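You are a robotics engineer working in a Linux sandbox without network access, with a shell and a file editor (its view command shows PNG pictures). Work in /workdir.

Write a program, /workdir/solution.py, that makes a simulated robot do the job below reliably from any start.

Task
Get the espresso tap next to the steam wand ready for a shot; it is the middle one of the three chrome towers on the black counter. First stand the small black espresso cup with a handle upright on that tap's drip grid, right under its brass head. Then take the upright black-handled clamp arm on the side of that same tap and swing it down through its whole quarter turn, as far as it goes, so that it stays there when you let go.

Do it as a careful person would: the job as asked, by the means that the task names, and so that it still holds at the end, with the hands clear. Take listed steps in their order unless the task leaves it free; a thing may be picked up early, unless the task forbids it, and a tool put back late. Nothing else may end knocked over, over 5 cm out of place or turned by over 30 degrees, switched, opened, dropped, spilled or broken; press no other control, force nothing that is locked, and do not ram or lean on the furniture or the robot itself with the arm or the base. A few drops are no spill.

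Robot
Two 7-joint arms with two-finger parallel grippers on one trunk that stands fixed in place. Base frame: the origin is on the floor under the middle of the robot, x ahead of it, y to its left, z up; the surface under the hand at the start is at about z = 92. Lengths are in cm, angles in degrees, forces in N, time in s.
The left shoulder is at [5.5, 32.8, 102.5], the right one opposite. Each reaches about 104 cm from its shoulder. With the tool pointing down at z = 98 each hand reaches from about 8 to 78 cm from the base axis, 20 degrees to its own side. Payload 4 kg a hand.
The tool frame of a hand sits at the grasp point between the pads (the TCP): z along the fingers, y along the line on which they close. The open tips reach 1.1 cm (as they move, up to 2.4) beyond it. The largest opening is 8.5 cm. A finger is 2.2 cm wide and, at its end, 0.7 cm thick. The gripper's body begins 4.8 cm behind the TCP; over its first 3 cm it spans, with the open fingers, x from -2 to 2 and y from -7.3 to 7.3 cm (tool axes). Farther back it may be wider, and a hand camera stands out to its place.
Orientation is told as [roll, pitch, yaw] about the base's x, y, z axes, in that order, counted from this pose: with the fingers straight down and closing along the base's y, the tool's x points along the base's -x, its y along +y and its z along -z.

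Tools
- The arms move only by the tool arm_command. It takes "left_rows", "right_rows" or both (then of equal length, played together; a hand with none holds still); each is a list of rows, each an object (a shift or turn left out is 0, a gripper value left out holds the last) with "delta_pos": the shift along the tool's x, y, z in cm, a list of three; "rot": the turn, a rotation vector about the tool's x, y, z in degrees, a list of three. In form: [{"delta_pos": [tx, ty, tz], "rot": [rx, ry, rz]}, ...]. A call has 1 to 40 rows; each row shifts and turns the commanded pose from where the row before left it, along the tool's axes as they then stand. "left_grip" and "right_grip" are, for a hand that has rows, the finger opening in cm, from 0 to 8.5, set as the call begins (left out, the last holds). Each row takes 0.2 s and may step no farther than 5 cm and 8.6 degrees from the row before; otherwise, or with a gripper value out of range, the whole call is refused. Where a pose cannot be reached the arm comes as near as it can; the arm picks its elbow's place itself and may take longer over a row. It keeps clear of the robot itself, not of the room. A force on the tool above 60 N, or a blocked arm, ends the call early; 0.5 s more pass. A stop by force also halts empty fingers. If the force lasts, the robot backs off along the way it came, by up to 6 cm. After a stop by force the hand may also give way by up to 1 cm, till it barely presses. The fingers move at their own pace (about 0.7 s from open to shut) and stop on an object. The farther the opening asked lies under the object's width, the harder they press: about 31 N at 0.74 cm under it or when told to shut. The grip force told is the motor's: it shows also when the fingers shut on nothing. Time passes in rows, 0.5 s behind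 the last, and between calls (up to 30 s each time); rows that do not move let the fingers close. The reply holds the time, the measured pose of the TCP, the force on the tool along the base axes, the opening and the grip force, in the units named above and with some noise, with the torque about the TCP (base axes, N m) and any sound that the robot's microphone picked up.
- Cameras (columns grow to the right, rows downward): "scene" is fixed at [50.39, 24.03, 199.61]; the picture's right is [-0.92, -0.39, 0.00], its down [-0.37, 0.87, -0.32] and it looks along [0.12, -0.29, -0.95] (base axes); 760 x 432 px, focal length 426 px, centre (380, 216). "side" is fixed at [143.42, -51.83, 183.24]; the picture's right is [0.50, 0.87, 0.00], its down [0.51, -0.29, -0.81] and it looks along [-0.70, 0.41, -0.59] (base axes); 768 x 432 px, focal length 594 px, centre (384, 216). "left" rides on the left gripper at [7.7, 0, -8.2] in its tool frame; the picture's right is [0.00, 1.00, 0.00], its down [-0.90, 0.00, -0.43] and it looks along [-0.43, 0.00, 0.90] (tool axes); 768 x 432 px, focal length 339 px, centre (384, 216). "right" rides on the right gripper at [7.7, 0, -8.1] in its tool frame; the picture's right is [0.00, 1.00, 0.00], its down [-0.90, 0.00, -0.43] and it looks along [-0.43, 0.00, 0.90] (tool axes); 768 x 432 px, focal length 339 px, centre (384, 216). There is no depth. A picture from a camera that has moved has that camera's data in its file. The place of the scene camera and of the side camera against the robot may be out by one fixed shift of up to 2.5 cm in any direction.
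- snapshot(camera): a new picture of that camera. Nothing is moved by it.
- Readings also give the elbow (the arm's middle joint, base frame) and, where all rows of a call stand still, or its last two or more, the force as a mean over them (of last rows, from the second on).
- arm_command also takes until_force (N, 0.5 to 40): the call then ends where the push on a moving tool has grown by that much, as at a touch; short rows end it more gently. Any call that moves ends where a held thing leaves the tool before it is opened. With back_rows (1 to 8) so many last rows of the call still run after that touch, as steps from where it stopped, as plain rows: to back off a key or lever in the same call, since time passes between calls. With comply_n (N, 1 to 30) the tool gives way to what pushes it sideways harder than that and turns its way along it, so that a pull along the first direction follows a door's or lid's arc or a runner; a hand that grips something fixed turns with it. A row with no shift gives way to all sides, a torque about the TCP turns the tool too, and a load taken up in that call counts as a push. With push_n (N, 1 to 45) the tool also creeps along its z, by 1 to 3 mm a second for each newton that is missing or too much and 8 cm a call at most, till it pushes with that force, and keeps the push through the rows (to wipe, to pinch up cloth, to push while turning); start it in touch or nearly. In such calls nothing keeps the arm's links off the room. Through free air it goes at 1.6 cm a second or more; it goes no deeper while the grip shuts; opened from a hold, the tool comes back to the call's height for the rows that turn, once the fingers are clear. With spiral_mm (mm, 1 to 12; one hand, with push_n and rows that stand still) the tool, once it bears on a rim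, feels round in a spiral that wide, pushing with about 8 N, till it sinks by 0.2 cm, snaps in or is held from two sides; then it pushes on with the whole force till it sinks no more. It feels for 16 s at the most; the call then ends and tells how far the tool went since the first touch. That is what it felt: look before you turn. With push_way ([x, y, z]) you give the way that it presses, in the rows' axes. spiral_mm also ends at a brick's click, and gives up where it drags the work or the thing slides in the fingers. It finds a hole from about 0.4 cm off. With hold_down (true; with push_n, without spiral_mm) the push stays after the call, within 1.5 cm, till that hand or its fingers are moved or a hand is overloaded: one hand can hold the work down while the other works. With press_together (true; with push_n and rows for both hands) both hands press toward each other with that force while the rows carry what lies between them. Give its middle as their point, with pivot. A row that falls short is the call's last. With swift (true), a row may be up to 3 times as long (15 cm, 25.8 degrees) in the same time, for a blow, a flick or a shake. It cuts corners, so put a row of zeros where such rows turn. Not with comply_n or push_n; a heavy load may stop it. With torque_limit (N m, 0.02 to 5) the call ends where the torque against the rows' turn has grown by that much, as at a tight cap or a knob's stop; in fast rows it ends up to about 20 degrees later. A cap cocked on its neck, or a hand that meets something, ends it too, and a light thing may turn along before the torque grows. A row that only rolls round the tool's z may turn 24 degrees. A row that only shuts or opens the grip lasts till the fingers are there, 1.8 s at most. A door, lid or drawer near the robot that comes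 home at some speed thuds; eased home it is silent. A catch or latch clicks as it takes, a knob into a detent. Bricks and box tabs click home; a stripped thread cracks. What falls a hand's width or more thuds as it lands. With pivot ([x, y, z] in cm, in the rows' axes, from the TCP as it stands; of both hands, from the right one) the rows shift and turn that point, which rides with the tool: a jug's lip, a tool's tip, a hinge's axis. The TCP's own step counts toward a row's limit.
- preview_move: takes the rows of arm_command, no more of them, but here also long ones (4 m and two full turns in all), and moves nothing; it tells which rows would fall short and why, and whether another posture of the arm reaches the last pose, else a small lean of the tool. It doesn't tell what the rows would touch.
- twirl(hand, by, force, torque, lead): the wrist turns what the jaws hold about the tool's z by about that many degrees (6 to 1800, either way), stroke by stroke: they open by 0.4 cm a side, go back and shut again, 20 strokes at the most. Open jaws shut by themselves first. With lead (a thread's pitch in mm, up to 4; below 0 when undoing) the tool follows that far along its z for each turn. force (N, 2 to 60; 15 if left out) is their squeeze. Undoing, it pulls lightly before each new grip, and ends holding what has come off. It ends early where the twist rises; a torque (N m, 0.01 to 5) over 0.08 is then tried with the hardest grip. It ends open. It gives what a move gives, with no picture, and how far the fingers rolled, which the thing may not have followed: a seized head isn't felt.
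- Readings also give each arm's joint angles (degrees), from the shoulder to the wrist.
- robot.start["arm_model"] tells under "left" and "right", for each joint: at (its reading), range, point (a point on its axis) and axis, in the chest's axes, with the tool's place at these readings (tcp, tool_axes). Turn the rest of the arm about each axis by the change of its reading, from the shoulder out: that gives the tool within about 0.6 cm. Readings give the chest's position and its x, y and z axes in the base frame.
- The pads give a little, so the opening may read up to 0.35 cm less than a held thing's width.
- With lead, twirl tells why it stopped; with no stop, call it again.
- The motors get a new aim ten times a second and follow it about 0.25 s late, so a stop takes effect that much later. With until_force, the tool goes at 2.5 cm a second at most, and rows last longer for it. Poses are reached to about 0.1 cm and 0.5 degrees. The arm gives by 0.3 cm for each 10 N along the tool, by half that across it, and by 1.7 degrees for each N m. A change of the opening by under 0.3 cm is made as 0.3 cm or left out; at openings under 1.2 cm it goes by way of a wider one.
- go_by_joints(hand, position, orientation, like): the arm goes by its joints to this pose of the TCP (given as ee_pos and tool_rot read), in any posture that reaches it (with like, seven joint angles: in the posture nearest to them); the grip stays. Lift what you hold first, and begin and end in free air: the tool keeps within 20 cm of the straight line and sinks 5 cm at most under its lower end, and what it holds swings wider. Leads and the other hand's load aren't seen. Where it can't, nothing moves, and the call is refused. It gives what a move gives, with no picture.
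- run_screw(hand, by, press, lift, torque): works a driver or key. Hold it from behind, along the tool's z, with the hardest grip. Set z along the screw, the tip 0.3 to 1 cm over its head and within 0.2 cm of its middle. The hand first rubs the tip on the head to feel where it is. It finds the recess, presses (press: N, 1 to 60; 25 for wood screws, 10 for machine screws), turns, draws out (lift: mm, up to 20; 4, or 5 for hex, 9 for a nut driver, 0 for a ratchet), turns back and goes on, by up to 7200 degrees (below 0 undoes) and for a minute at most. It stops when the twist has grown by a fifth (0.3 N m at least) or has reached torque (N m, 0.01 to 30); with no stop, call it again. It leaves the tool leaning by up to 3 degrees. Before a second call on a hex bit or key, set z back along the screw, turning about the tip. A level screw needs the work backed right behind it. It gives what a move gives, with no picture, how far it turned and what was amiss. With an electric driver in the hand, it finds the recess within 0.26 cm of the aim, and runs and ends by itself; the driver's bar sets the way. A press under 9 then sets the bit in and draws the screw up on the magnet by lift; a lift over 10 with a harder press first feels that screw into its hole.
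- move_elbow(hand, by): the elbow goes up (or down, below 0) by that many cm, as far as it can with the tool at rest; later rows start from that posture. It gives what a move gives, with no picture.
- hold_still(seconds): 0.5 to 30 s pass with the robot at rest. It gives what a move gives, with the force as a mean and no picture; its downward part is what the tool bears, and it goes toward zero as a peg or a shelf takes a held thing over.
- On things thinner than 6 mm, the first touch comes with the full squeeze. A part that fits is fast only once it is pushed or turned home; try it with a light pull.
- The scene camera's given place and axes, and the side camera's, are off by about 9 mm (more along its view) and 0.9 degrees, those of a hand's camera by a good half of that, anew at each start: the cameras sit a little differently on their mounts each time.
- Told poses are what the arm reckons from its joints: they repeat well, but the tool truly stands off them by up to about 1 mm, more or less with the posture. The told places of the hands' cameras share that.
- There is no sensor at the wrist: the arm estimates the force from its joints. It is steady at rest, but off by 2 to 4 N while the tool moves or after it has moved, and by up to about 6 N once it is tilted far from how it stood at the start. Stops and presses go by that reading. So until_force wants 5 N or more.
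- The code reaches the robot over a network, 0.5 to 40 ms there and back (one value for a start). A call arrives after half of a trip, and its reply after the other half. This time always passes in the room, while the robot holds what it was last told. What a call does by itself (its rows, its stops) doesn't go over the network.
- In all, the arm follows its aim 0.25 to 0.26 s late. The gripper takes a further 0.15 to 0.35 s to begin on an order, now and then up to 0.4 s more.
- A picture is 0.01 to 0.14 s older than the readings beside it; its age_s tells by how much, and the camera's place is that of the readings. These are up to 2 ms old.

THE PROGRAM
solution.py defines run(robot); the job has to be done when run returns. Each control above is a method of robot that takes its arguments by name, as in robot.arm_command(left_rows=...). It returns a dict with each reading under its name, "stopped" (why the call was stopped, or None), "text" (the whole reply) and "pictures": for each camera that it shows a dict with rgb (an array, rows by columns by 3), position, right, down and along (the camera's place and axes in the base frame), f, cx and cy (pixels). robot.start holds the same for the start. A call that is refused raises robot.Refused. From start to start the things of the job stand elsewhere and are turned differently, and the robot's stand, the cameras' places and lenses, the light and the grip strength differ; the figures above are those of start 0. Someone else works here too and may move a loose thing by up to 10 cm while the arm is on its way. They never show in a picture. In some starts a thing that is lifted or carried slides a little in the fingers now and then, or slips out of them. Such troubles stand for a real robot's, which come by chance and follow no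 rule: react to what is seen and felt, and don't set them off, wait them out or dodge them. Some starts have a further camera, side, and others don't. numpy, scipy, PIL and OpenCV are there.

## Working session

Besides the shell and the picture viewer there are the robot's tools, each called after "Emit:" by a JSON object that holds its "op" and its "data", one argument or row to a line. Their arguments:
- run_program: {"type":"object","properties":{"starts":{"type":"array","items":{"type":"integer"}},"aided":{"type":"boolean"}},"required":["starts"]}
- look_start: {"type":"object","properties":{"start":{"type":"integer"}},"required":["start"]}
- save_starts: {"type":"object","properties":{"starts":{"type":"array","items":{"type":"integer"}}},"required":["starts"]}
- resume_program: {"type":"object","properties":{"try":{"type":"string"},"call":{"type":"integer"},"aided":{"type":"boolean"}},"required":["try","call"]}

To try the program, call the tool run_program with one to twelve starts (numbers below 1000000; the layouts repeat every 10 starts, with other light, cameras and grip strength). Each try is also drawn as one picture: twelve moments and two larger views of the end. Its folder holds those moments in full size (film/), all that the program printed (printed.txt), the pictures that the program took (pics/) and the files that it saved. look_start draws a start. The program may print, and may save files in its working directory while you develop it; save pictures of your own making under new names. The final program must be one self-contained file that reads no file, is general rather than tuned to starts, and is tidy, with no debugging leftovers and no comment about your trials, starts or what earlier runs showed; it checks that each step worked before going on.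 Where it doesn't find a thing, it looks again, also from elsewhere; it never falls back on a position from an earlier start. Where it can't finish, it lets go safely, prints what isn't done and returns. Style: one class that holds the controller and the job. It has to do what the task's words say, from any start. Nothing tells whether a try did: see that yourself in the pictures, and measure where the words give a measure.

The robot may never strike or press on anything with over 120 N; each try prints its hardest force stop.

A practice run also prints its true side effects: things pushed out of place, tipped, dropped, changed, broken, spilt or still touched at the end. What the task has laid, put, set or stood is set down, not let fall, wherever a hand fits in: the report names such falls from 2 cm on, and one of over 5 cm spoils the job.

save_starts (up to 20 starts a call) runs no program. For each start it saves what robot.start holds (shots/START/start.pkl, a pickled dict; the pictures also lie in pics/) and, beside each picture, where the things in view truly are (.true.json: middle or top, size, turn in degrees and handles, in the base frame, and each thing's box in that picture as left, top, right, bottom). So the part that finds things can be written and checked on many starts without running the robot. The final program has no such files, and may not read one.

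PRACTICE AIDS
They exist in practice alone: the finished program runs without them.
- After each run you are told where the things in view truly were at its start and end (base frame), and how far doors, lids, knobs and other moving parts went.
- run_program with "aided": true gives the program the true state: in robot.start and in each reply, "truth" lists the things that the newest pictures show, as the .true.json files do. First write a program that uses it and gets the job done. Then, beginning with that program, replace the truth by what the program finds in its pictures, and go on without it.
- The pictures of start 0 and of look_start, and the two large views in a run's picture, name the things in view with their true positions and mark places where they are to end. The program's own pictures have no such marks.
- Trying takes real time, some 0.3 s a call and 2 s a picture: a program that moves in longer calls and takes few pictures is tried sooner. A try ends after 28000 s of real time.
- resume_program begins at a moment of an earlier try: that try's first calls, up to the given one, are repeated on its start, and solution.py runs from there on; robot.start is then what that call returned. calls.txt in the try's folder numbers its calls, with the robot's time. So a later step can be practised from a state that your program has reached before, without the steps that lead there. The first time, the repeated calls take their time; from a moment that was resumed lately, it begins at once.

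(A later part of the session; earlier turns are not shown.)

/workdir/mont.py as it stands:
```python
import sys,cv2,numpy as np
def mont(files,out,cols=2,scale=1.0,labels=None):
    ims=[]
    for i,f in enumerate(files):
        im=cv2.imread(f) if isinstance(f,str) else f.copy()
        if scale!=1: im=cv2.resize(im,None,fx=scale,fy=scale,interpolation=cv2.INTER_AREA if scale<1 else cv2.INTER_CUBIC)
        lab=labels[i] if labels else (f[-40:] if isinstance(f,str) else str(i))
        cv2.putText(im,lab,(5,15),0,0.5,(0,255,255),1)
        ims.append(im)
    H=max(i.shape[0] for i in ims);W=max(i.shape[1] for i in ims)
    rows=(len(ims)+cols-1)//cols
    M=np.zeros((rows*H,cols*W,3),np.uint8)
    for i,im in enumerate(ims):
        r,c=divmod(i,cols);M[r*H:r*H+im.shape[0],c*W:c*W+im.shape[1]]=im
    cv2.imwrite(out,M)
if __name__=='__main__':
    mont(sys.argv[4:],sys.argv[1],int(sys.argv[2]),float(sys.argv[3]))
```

View /workdir/v/m62.png

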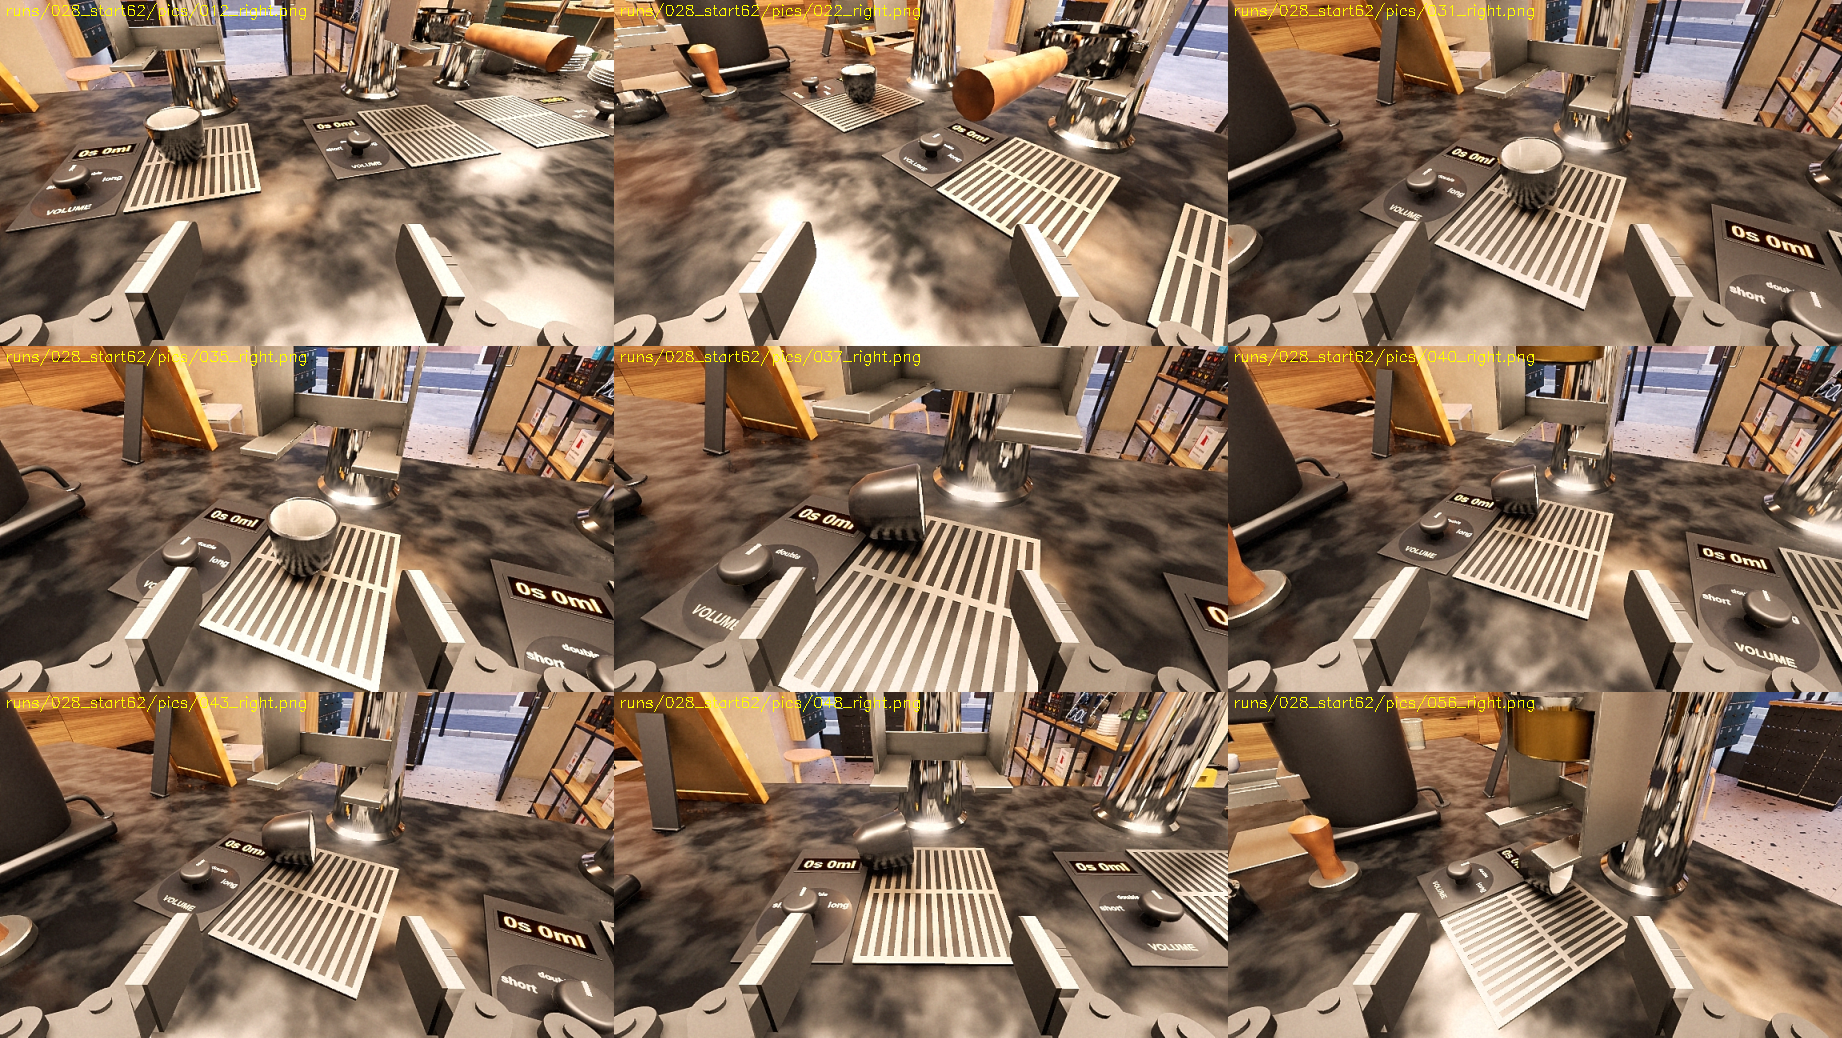

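```bash
cd /workdir && fs=""; for s in 56 57 58 59 60 61 63 64 65; do fs="$fs $(ls runs/028_start$s/pics/*_{left,right}.png | sort | tail -1)"; done; python3 mont.py v/mend.png 3 0.6 $fs
```

```text
(no output)
```

View /workdir/v/mend.png

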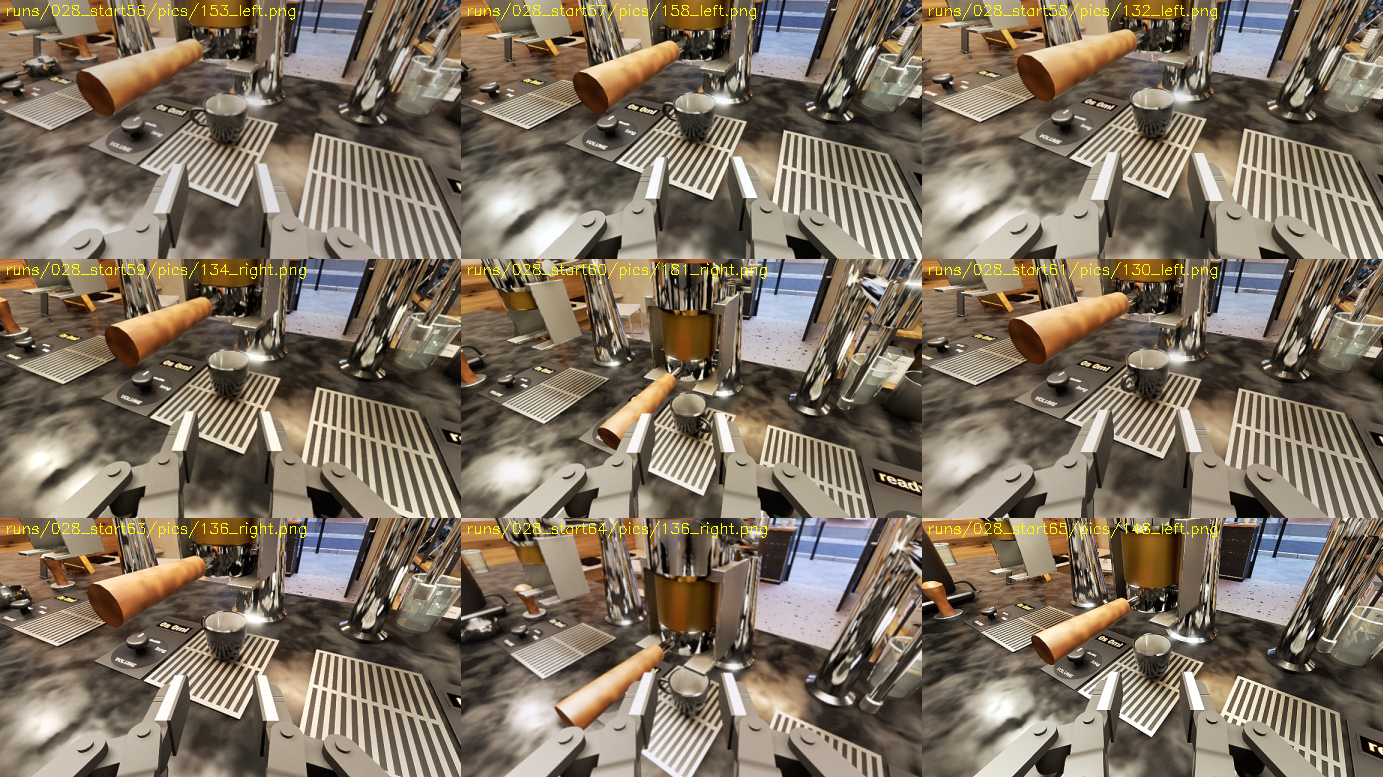

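Emit:
{"op": "run_program", "data": {
  "starts": [66,67,68,69,70,71,72,73,74,75]
}}

```text
start 66: the program ran to its end; ended at 178 s after 111 calls; force stops 0; side effects: none; picture: runs/029_start66/film.png
truly, at the start (base frame, cm): espresso cup middle [67.9, 60.4, 95.1], turned 115.0 degrees; right espresso tap drip tray top [73.0, 31.5, 92.3], turned -90.0 degrees; right espresso tap clamp lever middle [74.6, 25.3, 119.4], turned to 0.0 degrees (shut 0.0, open 85.0); steam wand cloth middle [60.5, -31.6, 92.5], its own corners [[67.6, -23.8, 92.3], [67.2, -24.0, 92.9], [67.1, -39.1, 92.8], [67.4, -38.9, 92.3]], 57% lying open; milk jug middle [61.5, -12.8, 97.0], turned -140.0 degrees; espresso grinder double dose key middle [45.6, 98.5, 111.5], slid to -0.0 (shut 0.0, open 0.4); saucer middle [76.0, -21.0, 95.5], turned 101.0 degrees; saucer middle [76.0, -21.0, 94.9], turned 65.0 degrees; saucer middle [76.0, -21.0, 94.2], turned 92.0 degrees
truly, at the end (base frame, cm): espresso cup middle [72.4, 32.4, 95.1], turned 114.0 degrees; right espresso tap drip tray top [73.0, 31.5, 92.3], turned -90.0 degrees; right espresso tap clamp lever middle [71.1, 25.3, 117.4], turned to 85.0 degrees (shut 0.0, open 85.0); portafilter middle [66.8, 31.5, 106.1], turned -90.0 degrees; right espresso tap shower head middle [73.0, 31.5, 110.7], slid to 2.72 (shut 0.0, open 2.7); right espresso tap volume dial middle [67.2, 43.5, 93.9], turned to 60.0 degrees (shut 0.0, open 120.0); right espresso tap paddle middle [69.1, 31.5, 122.1], turned to 0.0 degrees (shut 0.0, open 50.0); steam tower stop at dial middle [67.2, 0.0, 93.9], turned to 60.0 degrees (shut 0.0, open 120.0); steam wand middle [73.0, 12.0, 120.5], slid to 0.0 (shut 0.0, open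 9.8); top bar tool drawer middle [48.5, 16.0, 73.9], slid to 0.0 (shut 0.0, open 40.6); steam wand cloth middle [60.5, -31.6, 92.5], its own corners [[67.6, -23.8, 92.3], [67.2, -24.0, 92.9], [67.1, -39.1, 92.8], [67.4, -38.9, 92.3]], 57% lying open; milk jug middle [61.5, -12.8, 97.0], turned -140.0 degrees; steam tower valve middle [86.6, 10.0, 121.0], turned to 0.0 degrees (shut 0.0, open 45.0); left espresso tap clamp lever middle [74.6, 57.3, 119.4], turned to 0.0 degrees (shut 0.0, open 85.0); saucer middle [76.0, -21.0, 95.5], turned 101.0 degrees; saucer middle [76.0, -21.0, 94.9], turned 65.0 degrees
truly, parts that move: right espresso tap clamp lever turns from 0 (shut) to 85 (open) degrees: 0 at the start, 0 to 85 on the way, 85 at the end; espresso grinder double dose key slides from 0 (shut) to 4 (open) mm: -0 at the start, -0 to -0 on the way, -0 at the end; espresso grinder single dose key slides from 0 (shut) to 4 (open) mm: -0 at the start, -0 to -0 on the way, -0 at the end; espresso grinder hopper gate slides from 0 (shut) to 30 (open) mm: 0 at the start, 0 to 0 on the way, 0 at the end; left espresso tap paddle turns from 0 (shut) to 50 (open) degrees: 0 at the start, 0 to 0 on the way, 0 at the end; left espresso tap shower head slides from 0 (shut) to 27 (open) mm: 0 at the start, 0 to 0 on the way, 0 at the end; left espresso tap volume dial turns from 0 (shut) to 120 (open) degrees: 60 at the start, 60 to 60 on the way, 60 at the end; left espresso tap clamp lever turns from 0 (shut) to 85 (open) degrees: 0 at the start, 0 to 0 on the way, 0 at the end
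Done: the cup stands under the head and the clamp arm is down.

start 67: the program ran to its end; ended at 186 s after 132 calls; force stops 0; side effects: none; picture: runs/029_start67/film.png
truly, at the start (base frame, cm): espresso cup middle [75.1, 63.8, 95.1], turned 97.0 degrees; right espresso tap drip tray top [73.0, 31.5, 92.3], turned -90.0 degrees; right espresso tap clamp lever middle [74.6, 25.3, 119.4], turned to 0.0 degrees (shut 0.0, open 85.0); steam wand cloth middle [60.5, -31.6, 92.5], its own corners [[67.6, -23.8, 92.3], [67.2, -24.0, 92.9], [67.1, -39.1, 92.8], [67.4, -38.9, 92.3]], 57% lying open; portafilter middle [33.9, 85.0, 93.6], turned -90.0 degrees; milk jug middle [61.5, -12.8, 97.0], turned -140.0 degrees; hand tamper middle [52.1, 85.5, 96.5], turned 90.0 degrees; espresso grinder double dose key middle [45.6, 98.5, 111.5], slid to -0.0 (shut 0.0, open 0.4); saucer middle [76.0, -21.0, 95.5], turned 101.0 degrees; saucer middle [76.0, -21.0, 94.9], turned 65.0 degrees; saucer middle [76.0, -21.0, 94.2], turned 92.0 degrees
truly, at the end (base frame, cm): espresso cup middle [72.7, 32.5, 95.1], turned 97.0 degrees; right espresso tap drip tray top [73.0, 31.5, 92.3], turned -90.0 degrees; right espresso tap clamp lever middle [71.1, 25.3, 117.4], turned to 85.0 degrees (shut 0.0, open 85.0); portafilter middle [66.8, 31.5, 106.1], turned -90.0 degrees; right espresso tap shower head middle [73.0, 31.5, 110.7], slid to 2.72 (shut 0.0, open 2.7); right espresso tap volume dial middle [67.2, 43.5, 93.9], turned to 60.0 degrees (shut 0.0, open 120.0); right espresso tap paddle middle [69.1, 31.5, 122.1], turned to 0.0 degrees (shut 0.0, open 50.0); steam tower stop at dial middle [67.2, 0.0, 93.9], turned to 60.0 degrees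 (shut 0.0, open 120.0); steam wand middle [73.0, 12.0, 120.5], slid to 0.0 (shut 0.0, open 9.8); top bar tool drawer middle [48.5, 16.0, 73.9], slid to 0.0 (shut 0.0, open 40.6); steam wand cloth middle [60.5, -31.6, 92.5], its own corners [[67.6, -23.8, 92.3], [67.2, -24.0, 92.9], [67.1, -39.1, 92.8], [67.4, -38.9, 92.3]], 57% lying open; milk jug middle [61.5, -12.8, 97.0], turned -140.0 degrees; steam tower valve middle [86.6, 10.0, 121.0], turned to 0.0 degrees (shut 0.0, open 45.0); left espresso tap clamp lever middle [74.6, 57.3, 119.4], turned to 0.0 degrees (shut 0.0, open 85.0); saucer middle [76.0, -21.0, 95.5], turned 101.0 degrees; saucer middle [76.0, -21.0, 94.9], turned 65.0 degrees
truly, parts that move: right espresso tap clamp lever turns from 0 (shut) to 85 (open) degrees: 0 at the start, 0 to 85 on the way, 85 at the end; espresso grinder double dose key slides from 0 (shut) to 4 (open) mm: -0 at the start, -0 to -0 on the way, -0 at the end; espresso grinder hopper gate slides from 0 (shut) to 30 (open) mm: 0 at the start, 0 to 0 on the way, 0 at the end; left espresso tap paddle turns from 0 (shut) to 50 (open) degrees: 0 at the start, 0 to 0 on the way, 0 at the end; left espresso tap volume dial turns from 0 (shut) to 120 (open) degrees: 60 at the start, 60 to 60 on the way, 60 at the end; left espresso tap shower head slides from 0 (shut) to 27 (open) mm: 0 at the start, 0 to 0 on the way, 0 at the end; left espresso tap clamp lever turns from 0 (shut) to 85 (open) degrees: 0 at the start, 0 to 0 on the way, 0 at the end; knock drawer slides from 0 (shut) to 312 (open) mm: 0 at the start, 0 to 0 on the way, 0 at the end
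Done: the cup stands under the head and the clamp arm is down.

start 68: the program ran to its end; ended at 165 s after 115 calls; force stops 0; side effects: none; picture: runs/029_start68/film.png
truly, at the start (base frame, cm): espresso cup middle [73.5, 59.5, 95.1], turned -8.0 degrees; right espresso tap drip tray top [78.0, 26.5, 92.3], turned -90.0 degrees; right espresso tap clamp lever middle [79.6, 20.3, 119.4], turned to 0.0 degrees (shut 0.0, open 85.0); steam wand cloth middle [65.5, -36.6, 92.5], its own corners [[72.6, -28.8, 92.3], [72.2, -29.0, 92.9], [72.1, -44.1, 92.8], [72.4, -43.9, 92.3]], 57% lying open; portafilter middle [42.2, 80.0, 93.6], turned -90.0 degrees; milk jug middle [66.5, -17.8, 97.0], turned -140.0 degrees; espresso grinder double dose key middle [50.6, 93.5, 111.5], slid to -0.0 (shut 0.0, open 0.4)
truly, at the end (base frame, cm): espresso cup middle [79.0, 26.9, 95.1], turned 31.0 degrees; right espresso tap drip tray top [78.0, 26.5, 92.3], turned -90.0 degrees; right espresso tap clamp lever middle [76.1, 20.3, 117.4], turned to 85.0 degrees (shut 0.0, open 85.0); portafilter middle [71.8, 26.5, 106.1], turned -90.0 degrees; right espresso tap shower head middle [78.0, 26.5, 110.7], slid to 2.72 (shut 0.0, open 2.7); right espresso tap volume dial middle [72.2, 38.5, 93.9], turned to 60.0 degrees (shut 0.0, open 120.0); right espresso tap paddle middle [74.1, 26.5, 122.1], turned to 0.0 degrees (shut 0.0, open 50.0); steam tower stop at dial middle [72.2, -5.0, 93.9], turned to 60.0 degrees (shut 0.0, open 120.0); steam wand middle [78.0, 7.0, 120.5], slid to 0.0 (shut 0.0, open 9.8); top bar tool drawer middle [53.5, 11.0, 73.9], slid to 0.0 (shut 0.0, open 40.6); steam wand cloth middle [65.5, -36.6, 92.5], its own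 corners [[72.6, -28.8, 92.3], [72.2, -29.0, 92.9], [72.1, -44.1, 92.8], [72.4, -43.9, 92.3]], 57% lying open; milk jug middle [66.5, -17.8, 97.0], turned -140.0 degrees; steam tower valve middle [91.6, 5.0, 121.0], turned to 0.0 degrees (shut 0.0, open 45.0); left espresso tap clamp lever middle [79.6, 52.3, 119.4], turned to 0.0 degrees (shut 0.0, open 85.0)
truly, parts that move: right espresso tap clamp lever turns from 0 (shut) to 85 (open) degrees: 0 at the start, 0 to 85 on the way, 85 at the end; espresso grinder double dose key slides from 0 (shut) to 4 (open) mm: -0 at the start, -0 to -0 on the way, -0 at the end; espresso grinder single dose key slides from 0 (shut) to 4 (open) mm: -0 at the start, -0 to -0 on the way, -0 at the end; espresso grinder hopper gate slides from 0 (shut) to 30 (open) mm: 0 at the start, 0 to 0 on the way, 0 at the end; left espresso tap paddle turns from 0 (shut) to 50 (open) degrees: 0 at the start, 0 to 0 on the way, 0 at the end; left espresso tap volume dial turns from 0 (shut) to 120 (open) degrees: 60 at the start, 60 to 60 on the way, 60 at the end; left espresso tap shower head slides from 0 (shut) to 27 (open) mm: 0 at the start, 0 to 0 on the way, 0 at the end; left espresso tap clamp lever turns from 0 (shut) to 85 (open) degrees: 0 at the start, 0 to 0 on the way, 0 at the end
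Done: the cup stands under the head and the clamp arm is down.

start 69: the program ran to its end; ended at 162 s after 109 calls; force stops 0; side effects: none; picture: runs/029_start69/film.png
truly, at the start (base frame, cm): espresso cup middle [73.0, -3.6, 95.1], turned 48.0 degrees; right espresso tap drip tray top [73.0, -38.5, 92.3], turned -90.0 degrees; right espresso tap clamp lever middle [74.6, -44.7, 119.4], turned to 0.0 degrees (shut 0.0, open 85.0); espresso grinder single dose key middle [45.6, 35.5, 111.5], slid to -0.0 (shut 0.0, open 0.4); espresso grinder double dose key middle [45.6, 28.5, 111.5], slid to -0.0 (shut 0.0, open 0.4); portafilter middle [52.8, 18.7, 93.6], turned -90.0 degrees; right espresso tap paddle middle [69.1, -38.5, 122.1], turned to 0.0 degrees (shut 0.0, open 50.0); portafilter middle [66.8, -38.5, 106.1], turned -90.0 degrees; right espresso tap shower head middle [73.0, -38.5, 113.4], slid to 0.0 (shut 0.0, open 2.7); right espresso tap volume dial middle [67.2, -26.5, 93.9], turned to 60.0 degrees (shut 0.0, open 120.0); jug rinser star plate middle [12.0, 58.0, 94.3], slid to -0.0 (shut 0.0, open 0.7); hand tamper middle [71.0, 19.2, 96.5], turned 90.0 degrees; left espresso tap paddle middle [69.1, -6.5, 122.1], turned to 0.0 degrees (shut 0.0, open 50.0); left espresso tap clamp lever middle [74.6, -12.7, 119.4], turned to 0.0 degrees (shut 0.0, open 85.0); steam wand middle [73.0, -58.0, 120.5], slid to 0.0 (shut 0.0, open 9.8); left espresso tap shower head middle [73.0, -6.5, 113.4], slid to 0.0 (shut 0.0, open 2.7)
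truly, at the end (base frame, cm): espresso cup middle [74.0, -38.4, 95.1], turned 0.0 degrees; right espresso tap drip tray top [73.0, -38.5, 92.3], turned -90.0 degrees; right espresso tap clamp lever middle [71.1, -44.7, 117.4], turned to 85.0 degrees (shut 0.0, open 85.0); espresso grinder single dose key middle [45.6, 35.5, 111.5], slid to -0.0 (shut 0.0, open 0.4); espresso grinder double dose key middle [45.6, 28.5, 111.5], slid to -0.0 (shut 0.0, open 0.4); portafilter middle [66.8, -38.5, 106.1], turned -90.0 degrees; right espresso tap shower head middle [73.0, -38.5, 110.7], slid to 2.72 (shut 0.0, open 2.7); right espresso tap volume dial middle [67.2, -26.5, 93.9], turned to 60.0 degrees (shut 0.0, open 120.0); right espresso tap paddle middle [69.1, -38.5, 122.1], turned to 0.0 degrees (shut 0.0, open 50.0); steam tower stop at dial middle [67.2, -70.0, 93.9], turned to 60.0 degrees (shut 0.0, open 120.0); steam wand middle [73.0, -58.0, 120.5], slid to 0.0 (shut 0.0, open 9.8); top bar tool drawer middle [48.5, -54.0, 73.9], slid to 0.0 (shut 0.0, open 40.6); portafilter middle [52.8, 18.7, 93.6], turned -90.0 degrees; milk jug middle [61.5, -82.8, 97.0], turned -140.0 degrees; steam tower valve middle [86.6, -60.0, 121.0], turned to 0.0 degrees (shut 0.0, open 45.0); jug rinser star plate middle [12.0, 58.0, 94.3], slid to -0.0 (shut 0.0, open 0.7)
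truly, parts that move: right espresso tap clamp lever turns from 0 (shut) to 85 (open) degrees: 0 at the start, 0 to 85 on the way, 85 at the end; espresso grinder single dose key slides from 0 (shut) to 4 (open) mm: -0 at the start, -0 to -0 on the way, -0 at the end; espresso grinder double dose key slides from 0 (shut) to 4 (open) mm: -0 at the start, -0 to -0 on the way, -0 at the end; right espresso tap paddle turns from 0 (shut) to 50 (open) degrees: 0 at the start, 0 to 0 on the way, 0 at the end; right espresso tap shower head slides from 0 (shut) to 27 (open) mm: 0 at the start, 0 to 27.2 on the way, 27.2 at the end; right espresso tap volume dial turns from 0 (shut) to 120 (open) degrees: 60 at the start, 60 to 60 on the way, 60 at the end; jug rinser star plate slides from 0 (shut) to 7 (open) mm: -0 at the start, -0 to -0 on the way, -0 at the end; left espresso tap paddle turns from 0 (shut) to 50 (open) degrees: 0 at the start, 0 to 0 on the way, 0 at the end
Done: the cup stands under the head and the clamp arm is down.

start 70: the program ran to its end; ended at 177 s after 122 calls; force stops 0; side effects: none; picture: runs/029_start70/film.png
truly, at the start (base frame, cm): espresso cup middle [73.1, 28.4, 95.1], turned -107.0 degrees; right espresso tap drip tray top [73.0, -8.5, 92.3], turned -90.0 degrees; right espresso tap clamp lever middle [74.6, -14.7, 119.4], turned to 0.0 degrees (shut 0.0, open 85.0); portafilter middle [46.2, 45.0, 93.6], turned -90.0 degrees; hand tamper middle [64.4, 45.5, 96.5], turned 90.0 degrees; left espresso tap paddle middle [69.1, 23.5, 122.1], turned to 0.0 degrees (shut 0.0, open 50.0); espresso grinder hopper gate middle [54.1, 62.0, 124.0], slid to 0.0 (shut 0.0, open 3.0); milk jug middle [61.5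, -52.8, 97.0], turned -140.0 degrees; left espresso tap volume dial middle [67.2, 35.5, 93.9], turned to 60.0 degrees (shut 0.0, open 120.0); steam tower stop at dial middle [67.2, -40.0, 93.9], turned to 60.0 degrees (shut 0.0, open 120.0); steam wand middle [73.0, -28.0, 120.5], slid to 0.0 (shut 0.0, open 9.8); left espresso tap shower head middle [73.0, 23.5, 113.4], slid to 0.0 (shut 0.0, open 2.7); left espresso tap clamp lever middle [74.6, 17.3, 119.4], turned to 0.0 degrees (shut 0.0, open 85.0); right espresso tap paddle middle [69.1, -8.5, 122.1], turned to 0.0 degrees (shut 0.0, open 50.0); portafilter middle [66.8, -8.5, 106.1], turned -90.0 degrees; right espresso tap shower head middle [73.0, -8.5, 113.4], slid to 0.0 (shut 0.0, open 2.7)
truly, at the end (base frame, cm): espresso cup middle [72.2, -9.3, 95.1], turned -113.0 degrees; right espresso tap drip tray top [73.0, -8.5, 92.3], turned -90.0 degrees; right espresso tap clamp lever middle [71.1, -14.7, 117.4], turned to 85.0 degrees (shut 0.0, open 85.0); portafilter middle [66.8, -8.5, 106.1], turned -90.0 degrees; right espresso tap shower head middle [73.0, -8.5, 110.7], slid to 2.72 (shut 0.0, open 2.7); right espresso tap paddle middle [69.1, -8.5, 122.1], turned to 0.0 degrees (shut 0.0, open 50.0); steam wand middle [73.0, -28.0, 120.5], slid to 0.0 (shut 0.0, open 9.8); portafilter middle [46.2, 45.0, 93.6], turned -90.0 degrees; right espresso tap volume dial middle [67.2, 3.5, 93.9], turned to 60.0 degrees (shut 0.0, open 120.0); hand tamper middle [64.4, 45.5, 96.5], turned 90.0 degrees; left espresso tap paddle middle [69.1, 23.5, 122.1], turned to 0.0 degrees (shut 0.0, open 50.0); espresso grinder hopper gate middle [54.1, 62.0, 124.0], slid to 0.0 (shut 0.0, open 3.0); left espresso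 tap volume dial middle [67.2, 35.5, 93.9], turned to 60.0 degrees (shut 0.0, open 120.0); steam tower valve middle [86.6, -30.0, 121.0], turned to 0.0 degrees (shut 0.0, open 45.0); left espresso tap shower head middle [73.0, 23.5, 113.4], slid to 0.0 (shut 0.0, open 2.7); milk jug middle [61.5, -52.8, 97.0], turned -140.0 degrees
truly, parts that move: right espresso tap clamp lever turns from 0 (shut) to 85 (open) degrees: 0 at the start, 0 to 85 on the way, 85 at the end; left espresso tap paddle turns from 0 (shut) to 50 (open) degrees: 0 at the start, 0 to 0 on the way, 0 at the end; espresso grinder hopper gate slides from 0 (shut) to 30 (open) mm: 0 at the start, 0 to 0 on the way, 0 at the end; left espresso tap volume dial turns from 0 (shut) to 120 (open) degrees: 60 at the start, 60 to 60 on the way, 60 at the end; steam tower stop at dial turns from 0 (shut) to 120 (open) degrees: 60 at the start, 60 to 60 on the way, 60 at the end; steam wand slides from 0 (shut) to 98 (open) mm: 0 at the start, 0 to 0 on the way, 0 at the end; left espresso tap shower head slides from 0 (shut) to 27 (open) mm: 0 at the start, 0 to 0 on the way, 0 at the end; left espresso tap clamp lever turns from 0 (shut) to 85 (open) degrees: 0 at the start, 0 to 0 on the way, 0 at the end
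Done: the cup stands under the head and the clamp arm is down.

start 71: the program ran to its end; ended at 169 s after 114 calls; force stops 0; side effects: none; picture: runs/029_start71/film.png
truly, at the start (base frame, cm): espresso cup middle [72.9, 58.7, 95.1], turned -142.0 degrees; right espresso tap drip tray top [73.0, 21.5, 92.3], turned -90.0 degrees; right espresso tap clamp lever middle [74.6, 15.3, 119.4], turned to 0.0 degrees (shut 0.0, open 85.0); steam wand cloth middle [60.5, -41.6, 92.5], its own corners [[67.6, -33.8, 92.3], [67.2, -34.0, 92.9], [67.1, -49.1, 92.8], [67.4, -48.9, 92.3]], 57% lying open; milk jug middle [61.5, -22.8, 97.0], turned -140.0 degrees; portafilter middle [41.5, 75.0, 93.6], turned -90.0 degrees; espresso grinder double dose key middle [45.6, 88.5, 111.5], slid to -0.0 (shut 0.0, open 0.4); espresso grinder single dose key middle [45.6, 95.5, 111.5], slid to -0.0 (shut 0.0, open 0.4); steam tower stop at dial middle [67.2, -10.0, 93.9], turned to 60.0 degrees (shut 0.0, open 120.0); saucer middle [76.0, -31.0, 95.5], turned 101.0 degrees; saucer middle [76.0, -31.0, 94.9], turned 65.0 degrees; saucer middle [76.0, -31.0, 94.2], turned 92.0 degrees; saucer middle [76.0, -31.0, 93.6], turned 111.0 degrees; hand tamper middle [59.7, 75.5, 96.5], turned 90.0 degrees; saucer middle [76.0, -31.0, 93.0], turned 67.0 degrees; espresso grinder hopper gate middle [54.1, 92.0, 124.0], slid to 0.0 (shut 0.0, open 3.0)
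truly, at the end (base frame, cm): espresso cup middle [71.9, 21.8, 95.1], turned 174.0 degrees; right espresso tap drip tray top [73.0, 21.5, 92.3], turned -90.0 degrees; right espresso tap clamp lever middle [71.1, 15.3, 117.4], turned to 85.0 degrees (shut 0.0, open 85.0); portafilter middle [66.8, 21.5, 106.1], turned -90.0 degrees; right espresso tap shower head middle [73.0, 21.5, 110.7], slid to 2.72 (shut 0.0, open 2.7); right espresso tap volume dial middle [67.2, 33.5, 93.9], turned to 60.0 degrees (shut 0.0, open 120.0); right espresso tap paddle middle [69.1, 21.5, 122.1], turned to 0.0 degrees (shut 0.0, open 50.0); steam tower stop at dial middle [67.2, -10.0, 93.9], turned to 60.0 degrees (shut 0.0, open 120.0); steam wand middle [73.0, 2.0, 120.5], slid to 0.0 (shut 0.0, open 9.8); top bar tool drawer middle [48.5, 6.0, 73.9], slid to 0.0 (shut 0.0, open 40.6); steam wand cloth middle [60.5, -41.6, 92.5], its own corners [[67.6, -33.8, 92.3], [67.2, -34.0, 92.9], [67.1, -49.1, 92.8], [67.4, -48.9, 92.3]], 57% lying open; milk jug middle [61.5, -22.8, 97.0], turned -140.0 degrees; steam tower valve middle [86.6, 0.0, 121.0], turned to 0.0 degrees (shut 0.0, open 45.0); left espresso tap clamp lever middle [74.6, 47.3, 119.4], turned to 0.0 degrees (shut 0.0, open 85.0); saucer middle [76.0, -31.0, 95.5], turned 101.0 degrees; saucer middle [76.0, -31.0, 94.9], turned 65.0 degrees
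truly, parts that move: right espresso tap clamp lever turns from 0 (shut) to 85 (open) degrees: 0 at the start, 0 to 85 on the way, 85 at the end; espresso grinder double dose key slides from 0 (shut) to 4 (open) mm: -0 at the start, -0 to -0 on the way, -0 at the end; espresso grinder single dose key slides from 0 (shut) to 4 (open) mm: -0 at the start, -0 to -0 on the way, -0 at the end; steam tower stop at dial turns from 0 (shut) to 120 (open) degrees: 60 at the start, 60 to 60 on the way, 60 at the end; espresso grinder hopper gate slides from 0 (shut) to 30 (open) mm: 0 at the start, 0 to 0 on the way, 0 at the end; left espresso tap paddle turns from 0 (shut) to 50 (open) degrees: 0 at the start, 0 to 0 on the way, 0 at the end; left espresso tap volume dial turns from 0 (shut) to 120 (open) degrees: 60 at the start, 60 to 60 on the way, 60 at the end; knock drawer slides from 0 (shut) to 312 (open) mm: 0 at the start, 0 to 0 on the way, 0 at the end
Done: the cup stands under the head and the clamp arm is down.

start 72: the program ran to its end; ended at 188 s after 134 calls; force stops 0; side effects: none; picture: runs/029_start72/film.png
truly, at the start (base frame, cm): espresso cup middle [77.7, 10.8, 95.1], turned 27.0 degrees; right espresso tap drip tray top [78.0, -23.5, 92.3], turned -90.0 degrees; right espresso tap clamp lever middle [79.6, -29.7, 119.4], turned to 0.0 degrees (shut 0.0, open 85.0); espresso grinder double dose key middle [50.6, 43.5, 111.5], slid to -0.0 (shut 0.0, open 0.4); portafilter middle [40.6, 30.0, 93.6], turned -90.0 degrees; espresso grinder single dose key middle [50.6, 50.5, 111.5], slid to -0.0 (shut 0.0, open 0.4); hand tamper middle [58.8, 30.5, 96.5], turned 90.0 degrees; espresso grinder hopper gate middle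 [59.1, 47.0, 124.0], slid to 0.0 (shut 0.0, open 3.0); knock drawer middle [48.8, 39.4, 78.2], slid to 0.0 (shut 0.0, open 31.2); right espresso tap paddle middle [74.1, -23.5, 122.1], turned to 0.0 degrees (shut 0.0, open 50.0); portafilter middle [71.8, -23.5, 106.1], turned -90.0 degrees; left espresso tap volume dial middle [72.2, 20.5, 93.9], turned to 60.0 degrees (shut 0.0, open 120.0); right espresso tap shower head middle [78.0, -23.5, 113.4], slid to 0.0 (shut 0.0, open 2.7); steam wand middle [78.0, -43.0, 120.5], slid to 0.0 (shut 0.0, open 9.8); top bar tool drawer middle [53.5, -39.0, 73.9], slid to 0.0 (shut 0.0, open 40.6)
truly, at the end (base frame, cm): espresso cup middle [78.9, -22.7, 95.1], turned 34.0 degrees; right espresso tap drip tray top [78.0, -23.5, 92.3], turned -90.0 degrees; right espresso tap clamp lever middle [76.1, -29.7, 117.4], turned to 85.0 degrees (shut 0.0, open 85.0); espresso grinder double dose key middle [50.6, 43.5, 111.5], slid to -0.0 (shut 0.0, open 0.4); portafilter middle [71.8, -23.5, 106.1], turned -90.0 degrees; right espresso tap shower head middle [78.0, -23.5, 110.7], slid to 2.72 (shut 0.0, open 2.7); portafilter middle [40.6, 30.0, 93.6], turned -90.0 degrees; espresso grinder single dose key middle [50.6, 50.5, 111.5], slid to -0.0 (shut 0.0, open 0.4); right espresso tap volume dial middle [72.2, -11.5, 93.9], turned to 60.0 degrees (shut 0.0, open 120.0); right espresso tap paddle middle [74.1, -23.5, 122.1], turned to 0.0 degrees (shut 0.0, open 50.0); hand tamper middle [58.8, 30.5, 96.5], turned 90.0 degrees; steam tower stop at dial middle [72.2, -55.0, 93.9], turned to 60.0 degrees (shut 0.0, open 120.0); steam wand middle [78.0, -43.0, 120.5], slid to 0.0 (shut 0.0, open 9.8); espresso grinder hopper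 gate middle [59.1, 47.0, 124.0], slid to 0.0 (shut 0.0, open 3.0); milk jug middle [66.5, -67.8, 97.0], turned -140.0 degrees; knock drawer middle [48.8, 39.4, 78.2], slid to 0.0 (shut 0.0, open 31.2)
truly, parts that move: right espresso tap clamp lever turns from 0 (shut) to 85 (open) degrees: 0 at the start, 0 to 85 on the way, 85 at the end; espresso grinder double dose key slides from 0 (shut) to 4 (open) mm: -0 at the start, -0 to -0 on the way, -0 at the end; espresso grinder single dose key slides from 0 (shut) to 4 (open) mm: -0 at the start, -0 to -0 on the way, -0 at the end; espresso grinder hopper gate slides from 0 (shut) to 30 (open) mm: 0 at the start, 0 to 0 on the way, 0 at the end; knock drawer slides from 0 (shut) to 312 (open) mm: 0 at the start, 0 to 0 on the way, 0 at the end; right espresso tap paddle turns from 0 (shut) to 50 (open) degrees: 0 at the start, 0 to 0 on the way, 0 at the end; left espresso tap volume dial turns from 0 (shut) to 120 (open) degrees: 60 at the start, 60 to 60 on the way, 60 at the end; right espresso tap shower head slides from 0 (shut) to 27 (open) mm: 0 at the start, 0 to 27.2 on the way, 27.2 at the end
Done: the cup stands under the head and the clamp arm is down.

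start 73: the program ran to its end; ended at 178 s after 127 calls; force stops 0; side effects: none; picture: runs/029_start73/film.png
truly, at the start (base frame, cm): espresso cup middle [74.2, 43.8, 95.1], turned 74.0 degrees; right espresso tap drip tray top [78.0, 6.5, 92.3], turned -90.0 degrees; right espresso tap clamp lever middle [79.6, 0.3, 119.4], turned to 0.0 degrees (shut 0.0, open 85.0); milk jug middle [66.5, -37.8, 97.0], turned -140.0 degrees; left espresso tap paddle middle [74.1, 38.5, 122.1], turned to 0.0 degrees (shut 0.0, open 50.0); steam tower stop at dial middle [72.2, -25.0, 93.9], turned to 60.0 degrees (shut 0.0, open 120.0); left espresso tap shower head middle [78.0, 38.5, 113.4], slid to 0.0 (shut 0.0, open 2.7); steam wand cloth middle [65.5, -56.6, 92.5], its own corners [[72.6, -48.8, 92.3], [72.2, -49.0, 92.9], [72.1, -64.1, 92.8], [72.4, -63.9, 92.3]], 57% lying open; espresso grinder double dose key middle [50.6, 73.5, 111.5], slid to -0.0 (shut 0.0, open 0.4); right espresso tap volume dial middle [72.2, 18.5, 93.9], turned to 60.0 degrees (shut 0.0, open 120.0); left espresso tap clamp lever middle [79.6, 32.3, 119.4], turned to 0.0 degrees (shut 0.0, open 85.0); left espresso tap volume dial middle [72.2, 50.5, 93.9], turned to 60.0 degrees (shut 0.0, open 120.0)
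truly, at the end (base frame, cm): espresso cup middle [78.4, 7.6, 95.1], turned 71.0 degrees; right espresso tap drip tray top [78.0, 6.5, 92.3], turned -90.0 degrees; right espresso tap clamp lever middle [76.1, 0.3, 117.4], turned to 85.0 degrees (shut 0.0, open 85.0); portafilter middle [71.8, 6.5, 106.1], turned -90.0 degrees; right espresso tap shower head middle [78.0, 6.5, 110.7], slid to 2.72 (shut 0.0, open 2.7); right espresso tap volume dial middle [72.2, 18.5, 93.9], turned to 60.0 degrees (shut 0.0, open 120.0); right espresso tap paddle middle [74.1, 6.5, 122.1], turned to 0.0 degrees (shut 0.0, open 50.0); steam tower stop at dial middle [72.2, -25.0, 93.9], turned to 60.0 degrees (shut 0.0, open 120.0); steam wand middle [78.0, -13.0, 120.5], slid to 0.0 (shut 0.0, open 9.8); top bar tool drawer middle [53.5, -9.0, 73.9], slid to 0.0 (shut 0.0, open 40.6); milk jug middle [66.5, -37.8, 97.0], turned -140.0 degrees; left espresso tap paddle middle [74.1, 38.5, 122.1], turned to 0.0 degrees (shut 0.0, open 50.0); steam tower valve middle [91.6, -15.0, 121.0], turned to 0.0 degrees (shut 0.0, open 45.0); left espresso tap shower head middle [78.0, 38.5, 113.4], slid to 0.0 (shut 0.0, open 2.7); espresso grinder double dose key middle [50.6, 73.5, 111.5], slid to -0.0 (shut 0.0, open 0.4); left espresso tap clamp lever middle [79.6, 32.3, 119.4], turned to 0.0 degrees (shut 0.0, open 85.0)
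truly, parts that move: right espresso tap clamp lever turns from 0 (shut) to 85 (open) degrees: 0 at the start, 0 to 85 on the way, 85 at the end; left espresso tap paddle turns from 0 (shut) to 50 (open) degrees: 0 at the start, 0 to 0 on the way, 0 at the end; steam tower stop at dial turns from 0 (shut) to 120 (open) degrees: 60 at the start, 60 to 60 on the way, 60 at the end; left espresso tap shower head slides from 0 (shut) to 27 (open) mm: 0 at the start, 0 to 0 on the way, 0 at the end; espresso grinder double dose key slides from 0 (shut) to 4 (open) mm: -0 at the start, -0 to -0 on the way, -0 at the end; right espresso tap volume dial turns from 0 (shut) to 120 (open) degrees: 60 at the start, 60 to 60 on the way, 60 at the end; left espresso tap clamp lever turns from 0 (shut) to 85 (open) degrees: 0 at the start, 0 to 0 on the way, 0 at the end; left espresso tap volume dial turns from 0 (shut) to 120 (open) degrees: 60 at the start, 60 to 60 on the way, 60 at the end
Done: the cup stands under the head and the clamp arm is down.

start 74: the program ran to its end; ended at 196 s after 128 calls; force stops 0; side effects: none; picture: runs/029_start74/film.png
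truly, at the start (base frame, cm): espresso cup middle [63.9, 11.8, 95.1], turned 173.0 degrees; right espresso tap drip tray top [68.0, -23.5, 92.3], turned -90.0 degrees; right espresso tap clamp lever middle [69.6, -29.7, 119.4], turned to 0.0 degrees (shut 0.0, open 85.0); espresso grinder double dose key middle [40.6, 43.5, 111.5], slid to -0.0 (shut 0.0, open 0.4); espresso grinder single dose key middle [40.6, 50.5, 111.5], slid to -0.0 (shut 0.0, open 0.4); portafilter middle [51.5, 30.0, 93.6], turned -90.0 degrees; right espresso tap paddle middle [64.1, -23.5, 122.1], turned to 0.0 degrees (shut 0.0, open 50.0); portafilter middle [61.8, -23.5, 106.1], turned -90.0 degrees; right espresso tap shower head middle [68.0, -23.5, 113.4], slid to 0.0 (shut 0.0, open 2.7); steam wand middle [68.0, -43.0, 120.5], slid to 0.0 (shut 0.0, open 9.8); left espresso tap volume dial middle [62.2, 20.5, 93.9], turned to 60.0 degrees (shut 0.0, open 120.0); hand tamper middle [69.7, 30.5, 96.5], turned 90.0 degrees; left espresso tap paddle middle [64.1, 8.5, 122.1], turned to 0.0 degrees (shut 0.0, open 50.0); steam tower stop at dial middle [62.2, -55.0, 93.9], turned to 60.0 degrees (shut 0.0, open 120.0); right espresso tap volume dial middle [62.2, -11.5, 93.9], turned to 60.0 degrees (shut 0.0, open 120.0); left espresso tap shower head middle [68.0, 8.5, 113.4], slid to 0.0 (shut 0.0, open 2.7)
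truly, at the end (base frame, cm): espresso cup middle [67.5, -22.6, 95.1], turned 114.0 degrees; right espresso tap drip tray top [68.0, -23.5, 92.3], turned -90.0 degrees; right espresso tap clamp lever middle [66.1, -29.7, 117.4], turned to 85.0 degrees (shut 0.0, open 85.0); espresso grinder double dose key middle [40.6, 43.5, 111.5], slid to -0.0 (shut 0.0, open 0.4); espresso grinder single dose key middle [40.6, 50.5, 111.5], slid to -0.0 (shut 0.0, open 0.4); portafilter middle [61.8, -23.5, 106.1], turned -90.0 degrees; right espresso tap shower head middle [68.0, -23.5, 110.7], slid to 2.72 (shut 0.0, open 2.7); steam tower stop at dial middle [62.2, -55.0, 93.9], turned to 60.0 degrees (shut 0.0, open 120.0); right espresso tap paddle middle [64.1, -23.5, 122.1], turned to 0.0 degrees (shut 0.0, open 50.0); steam wand middle [68.0, -43.0, 120.5], slid to 0.0 (shut 0.0, open 9.8); right espresso tap volume dial middle [62.2, -11.5, 93.9], turned to 60.0 degrees (shut 0.0, open 120.0); portafilter middle [51.5, 30.0, 93.6], turned -90.0 degrees; left espresso tap volume dial middle [62.2, 20.5, 93.9], turned to 60.0 degrees (shut 0.0, open 120.0); milk jug middle [56.5, -67.8, 97.0], turned -140.0 degrees; hand tamper middle [69.7, 30.5, 96.5], turned 90.0 degrees; steam tower valve middle [81.6, -45.0, 121.0], turned to 0.0 degrees (shut 0.0, open 45.0)
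truly, parts that move: right espresso tap clamp lever turns from 0 (shut) to 85 (open) degrees: 0 at the start, 0 to 85 on the way, 85 at the end; espresso grinder double dose key slides from 0 (shut) to 4 (open) mm: -0 at the start, -0 to -0 on the way, -0 at the end; espresso grinder single dose key slides from 0 (shut) to 4 (open) mm: -0 at the start, -0 to -0 on the way, -0 at the end; right espresso tap paddle turns from 0 (shut) to 50 (open) degrees: 0 at the start, 0 to 0 on the way, 0 at the end; right espresso tap shower head slides from 0 (shut) to 27 (open) mm: 0 at the start, 0 to 27.2 on the way, 27.2 at the end; steam wand slides from 0 (shut) to 98 (open) mm: 0 at the start, 0 to 0 on the way, 0 at the end; left espresso tap volume dial turns from 0 (shut) to 120 (open) degrees: 60 at the start, 60 to 60 on the way, 60 at the end; left espresso tap paddle turns from 0 (shut) to 50 (open) degrees: 0 at the start, 0 to 0 on the way, 0 at the end
Done: the cup stands under the head and the clamp arm is down.

start 75: the program ran to its end; ended at 159 s after 110 calls; force stops 0; side effects: none; picture: runs/029_start75/film.png
truly, at the start (base frame, cm): espresso cup middle [71.1, 79.2, 95.1], turned 4.0 degrees; right espresso tap drip tray top [68.0, 46.5, 92.3], turned -90.0 degrees; right espresso tap clamp lever middle [69.6, 40.3, 119.4], turned to 0.0 degrees (shut 0.0, open 85.0); steam wand cloth middle [55.5, -16.6, 92.5], its own corners [[62.6, -8.8, 92.3], [62.2, -9.0, 92.9], [62.1, -24.1, 92.8], [62.4, -23.9, 92.3]], 57% lying open
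truly, at the end (base frame, cm): espresso cup middle [68.8, 45.7, 95.1], turned -45.0 degrees; right espresso tap drip tray top [68.0, 46.5, 92.3], turned -90.0 degrees; right espresso tap clamp lever middle [66.1, 40.3, 117.4], turned to 85.0 degrees (shut 0.0, open 85.0); portafilter middle [61.8, 46.5, 106.1], turned -90.0 degrees; right espresso tap shower head middle [68.0, 46.5, 110.7], slid to 2.72 (shut 0.0, open 2.7); right espresso tap paddle middle [64.1, 46.5, 122.1], turned to 0.0 degrees (shut 0.0, open 50.0); steam wand middle [68.0, 27.0, 120.5], slid to 0.0 (shut 0.0, open 9.8); steam tower stop at dial middle [62.2, 15.0, 93.9], turned to 60.0 degrees (shut 0.0, open 120.0); right espresso tap volume dial middle [62.2, 58.5, 93.9], turned to 60.0 degrees (shut 0.0, open 120.0); steam wand cloth middle [55.5, -16.6, 92.5], its own corners [[62.6, -8.8, 92.3], [62.2, -9.0, 92.9], [62.1, -24.1, 92.8], [62.4, -23.9, 92.3]], 57% lying open; top bar tool drawer middle [43.5, 31.0, 73.9], slid to 0.0 (shut 0.0, open 40.6); steam tower valve middle [81.6, 25.0, 121.0], turned to 0.0 degrees (shut 0.0, open 45.0); milk jug middle [56.5, 2.2, 97.0], turned -140.0 degrees; left espresso tap clamp lever middle [69.6, 72.3, 119.4], turned to 0.0 degrees (shut 0.0, open 85.0); glass middle [91.0, 18.0, 96.5], turned 90.0 degrees
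truly, parts that move: right espresso tap clamp lever turns from 0 (shut) to 85 (open) degrees: 0 at the start, 0 to 85 on the way, 85 at the end; knock drawer slides from 0 (shut) to 312 (open) mm: 0 at the start, 0 to 0 on the way, 0 at the end; left espresso tap volume dial turns from 0 (shut) to 120 (open) degrees: 60 at the start, 60 to 60 on the way, 60 at the end; left espresso tap paddle turns from 0 (shut) to 50 (open) degrees: 0 at the start, 0 to 0 on the way, 0 at the end; left espresso tap shower head slides from 0 (shut) to 27 (open) mm: 0 at the start, 0 to 0 on the way, 0 at the end; right espresso tap volume dial turns from 0 (shut) to 120 (open) degrees: 60 at the start, 60 to 60 on the way, 60 at the end; left espresso tap clamp lever turns from 0 (shut) to 85 (open) degrees: 0 at the start, 0 to 0 on the way, 0 at the end; right espresso tap paddle turns from 0 (shut) to 50 (open) degrees: 0 at the start, 0 to 0 on the way, 0 at the end
Done: the cup stands under the head and the clamp arm is down.
```

```bash
cd /workdir && python3 - <<'E'
import numpy as np,glob
D={66:(72.4,32.4,114,73,31.5),67:(72.7,32.5,97,73,31.5),68:(79,26.9,31,78,26.5),69:(74,-38.4,0,73,-38.5),70:(72.2,-9.3,-113,73,-8.5),71:(71.9,21.8,174,73,21.5),72:(78.9,-22.7,34,78,-23.5),73:(78.4,7.6,71,78,6.5),74:(67.5,-22.6,114,68,-23.5),75:(68.8,45.7,-45,68,46.5)}
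print([round(float(np.hypot(x-1.3*np.cos(np.radians(a))-X,y-1.3*np.sin(np.radians(a))-Y)),2) for x,y,a,X,Y in D.values()])
m={'go_by_joints':'j','hold_still':'','snapshot':'S','arm_command':'a'}
import re
for r in sorted(glob.glob('runs/02[89]*')):
    s=''.join(m[l.split()[3]] for l in open(r+'/calls.txt') if len(l.split())>3)
    print(r[-2:],re.sub('j+','j',s).replace('aS','.'))
E
cmp solution.py runs/029_start75/solution.py && echo same; cat runs/02[89]*/printed.txt | sort | uniq -c
```

```text
[0.3, 0.32, 0.29, 0.32, 0.49, 0.25, 0.19, 0.13, 0.29, 0.17]
56 jSjSjSjSjS..aa............a..aa.......a..aa.aa.ajSaaaaaaaaaaa.jS
57 jSjSjSjSjS..aa...........................aa.ajSaaaaaaaaaa.ajSjSaaaaa.jS
58 jSjSjSjSjS..aa........................aaa.ajSaaaaaaaaaaa.jS
59 jSjSjSjSjS..aa......................aaa.ajSaaaaaaaaaa.jS
60 jSjSjSjSjS..aa.a..aa...a..aa.a..aa......................aaa.jS..aa.aa.ajSaaaaaaaaaa.jS
61 jSjSjSjSjS..aa......................aa.ajSaaaaaaaaaa.jS
62 jSjSjSjSjS..jSjSjSjSjSjSjSjSjSjSjSjSjSaaaaaaaajSjSjSjSjSjSjSjSjSjSjSjSjSaaaaaaaajSjS..aa....................aaa.ajSaaaaaaaaaaa.jS
63 jSjSjSjSjS..aa...........................aaa.ajSaaaaaaaaaaa.jS
64 jSjSjSjSjS..aa.....................aaa.ajSaaaaaaaaaaa.jS
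65 jSjSjSjSjS..jS..aa...........................aa.ajSaaaaaaaaaa.jS
66 jSjSjSjSjS..aa....................aaa.ajSaaaaaaaaaaa.jS
67 jSjSjSjSjS..aa...........................aaa.ajSaaaaaaaaaa.ajSjSaaaaa.jS
68 jSjSjSjSjS..aa..........................aaa.ajSaaaaaaaaaa.jS
69 jSjSjSjSjS..aa......................aa.ajSaaaaaaaaaa.jS
70 jSjSjSjSjS..jS..aa..........................aaa.ajSaaaaaaaaaa.jS
71 jSjSjSjSjS..aa........................aaa.ajSaaaaaaaaaaa.jS
72 jSjSjSjSjS..jS..aa...a..aa.a..aa......................aa.ajSaaaaaaaaaa.jS
73 jSjSjSjSjS..jS..aa..a..aa.a..aa....................aaa.ajSaaaaaaaaaaa.jS
74 jSjSjSjSjS..aa.....................aaa.jS..aa.aaa.ajSaaaaaaaaaa.jS
75 jSjSjSjSjS..aa......................aaa.ajSaaaaaaaaaaa.jS
same
     20 Done: the cup stands under the head and the clamp arm is down.
```

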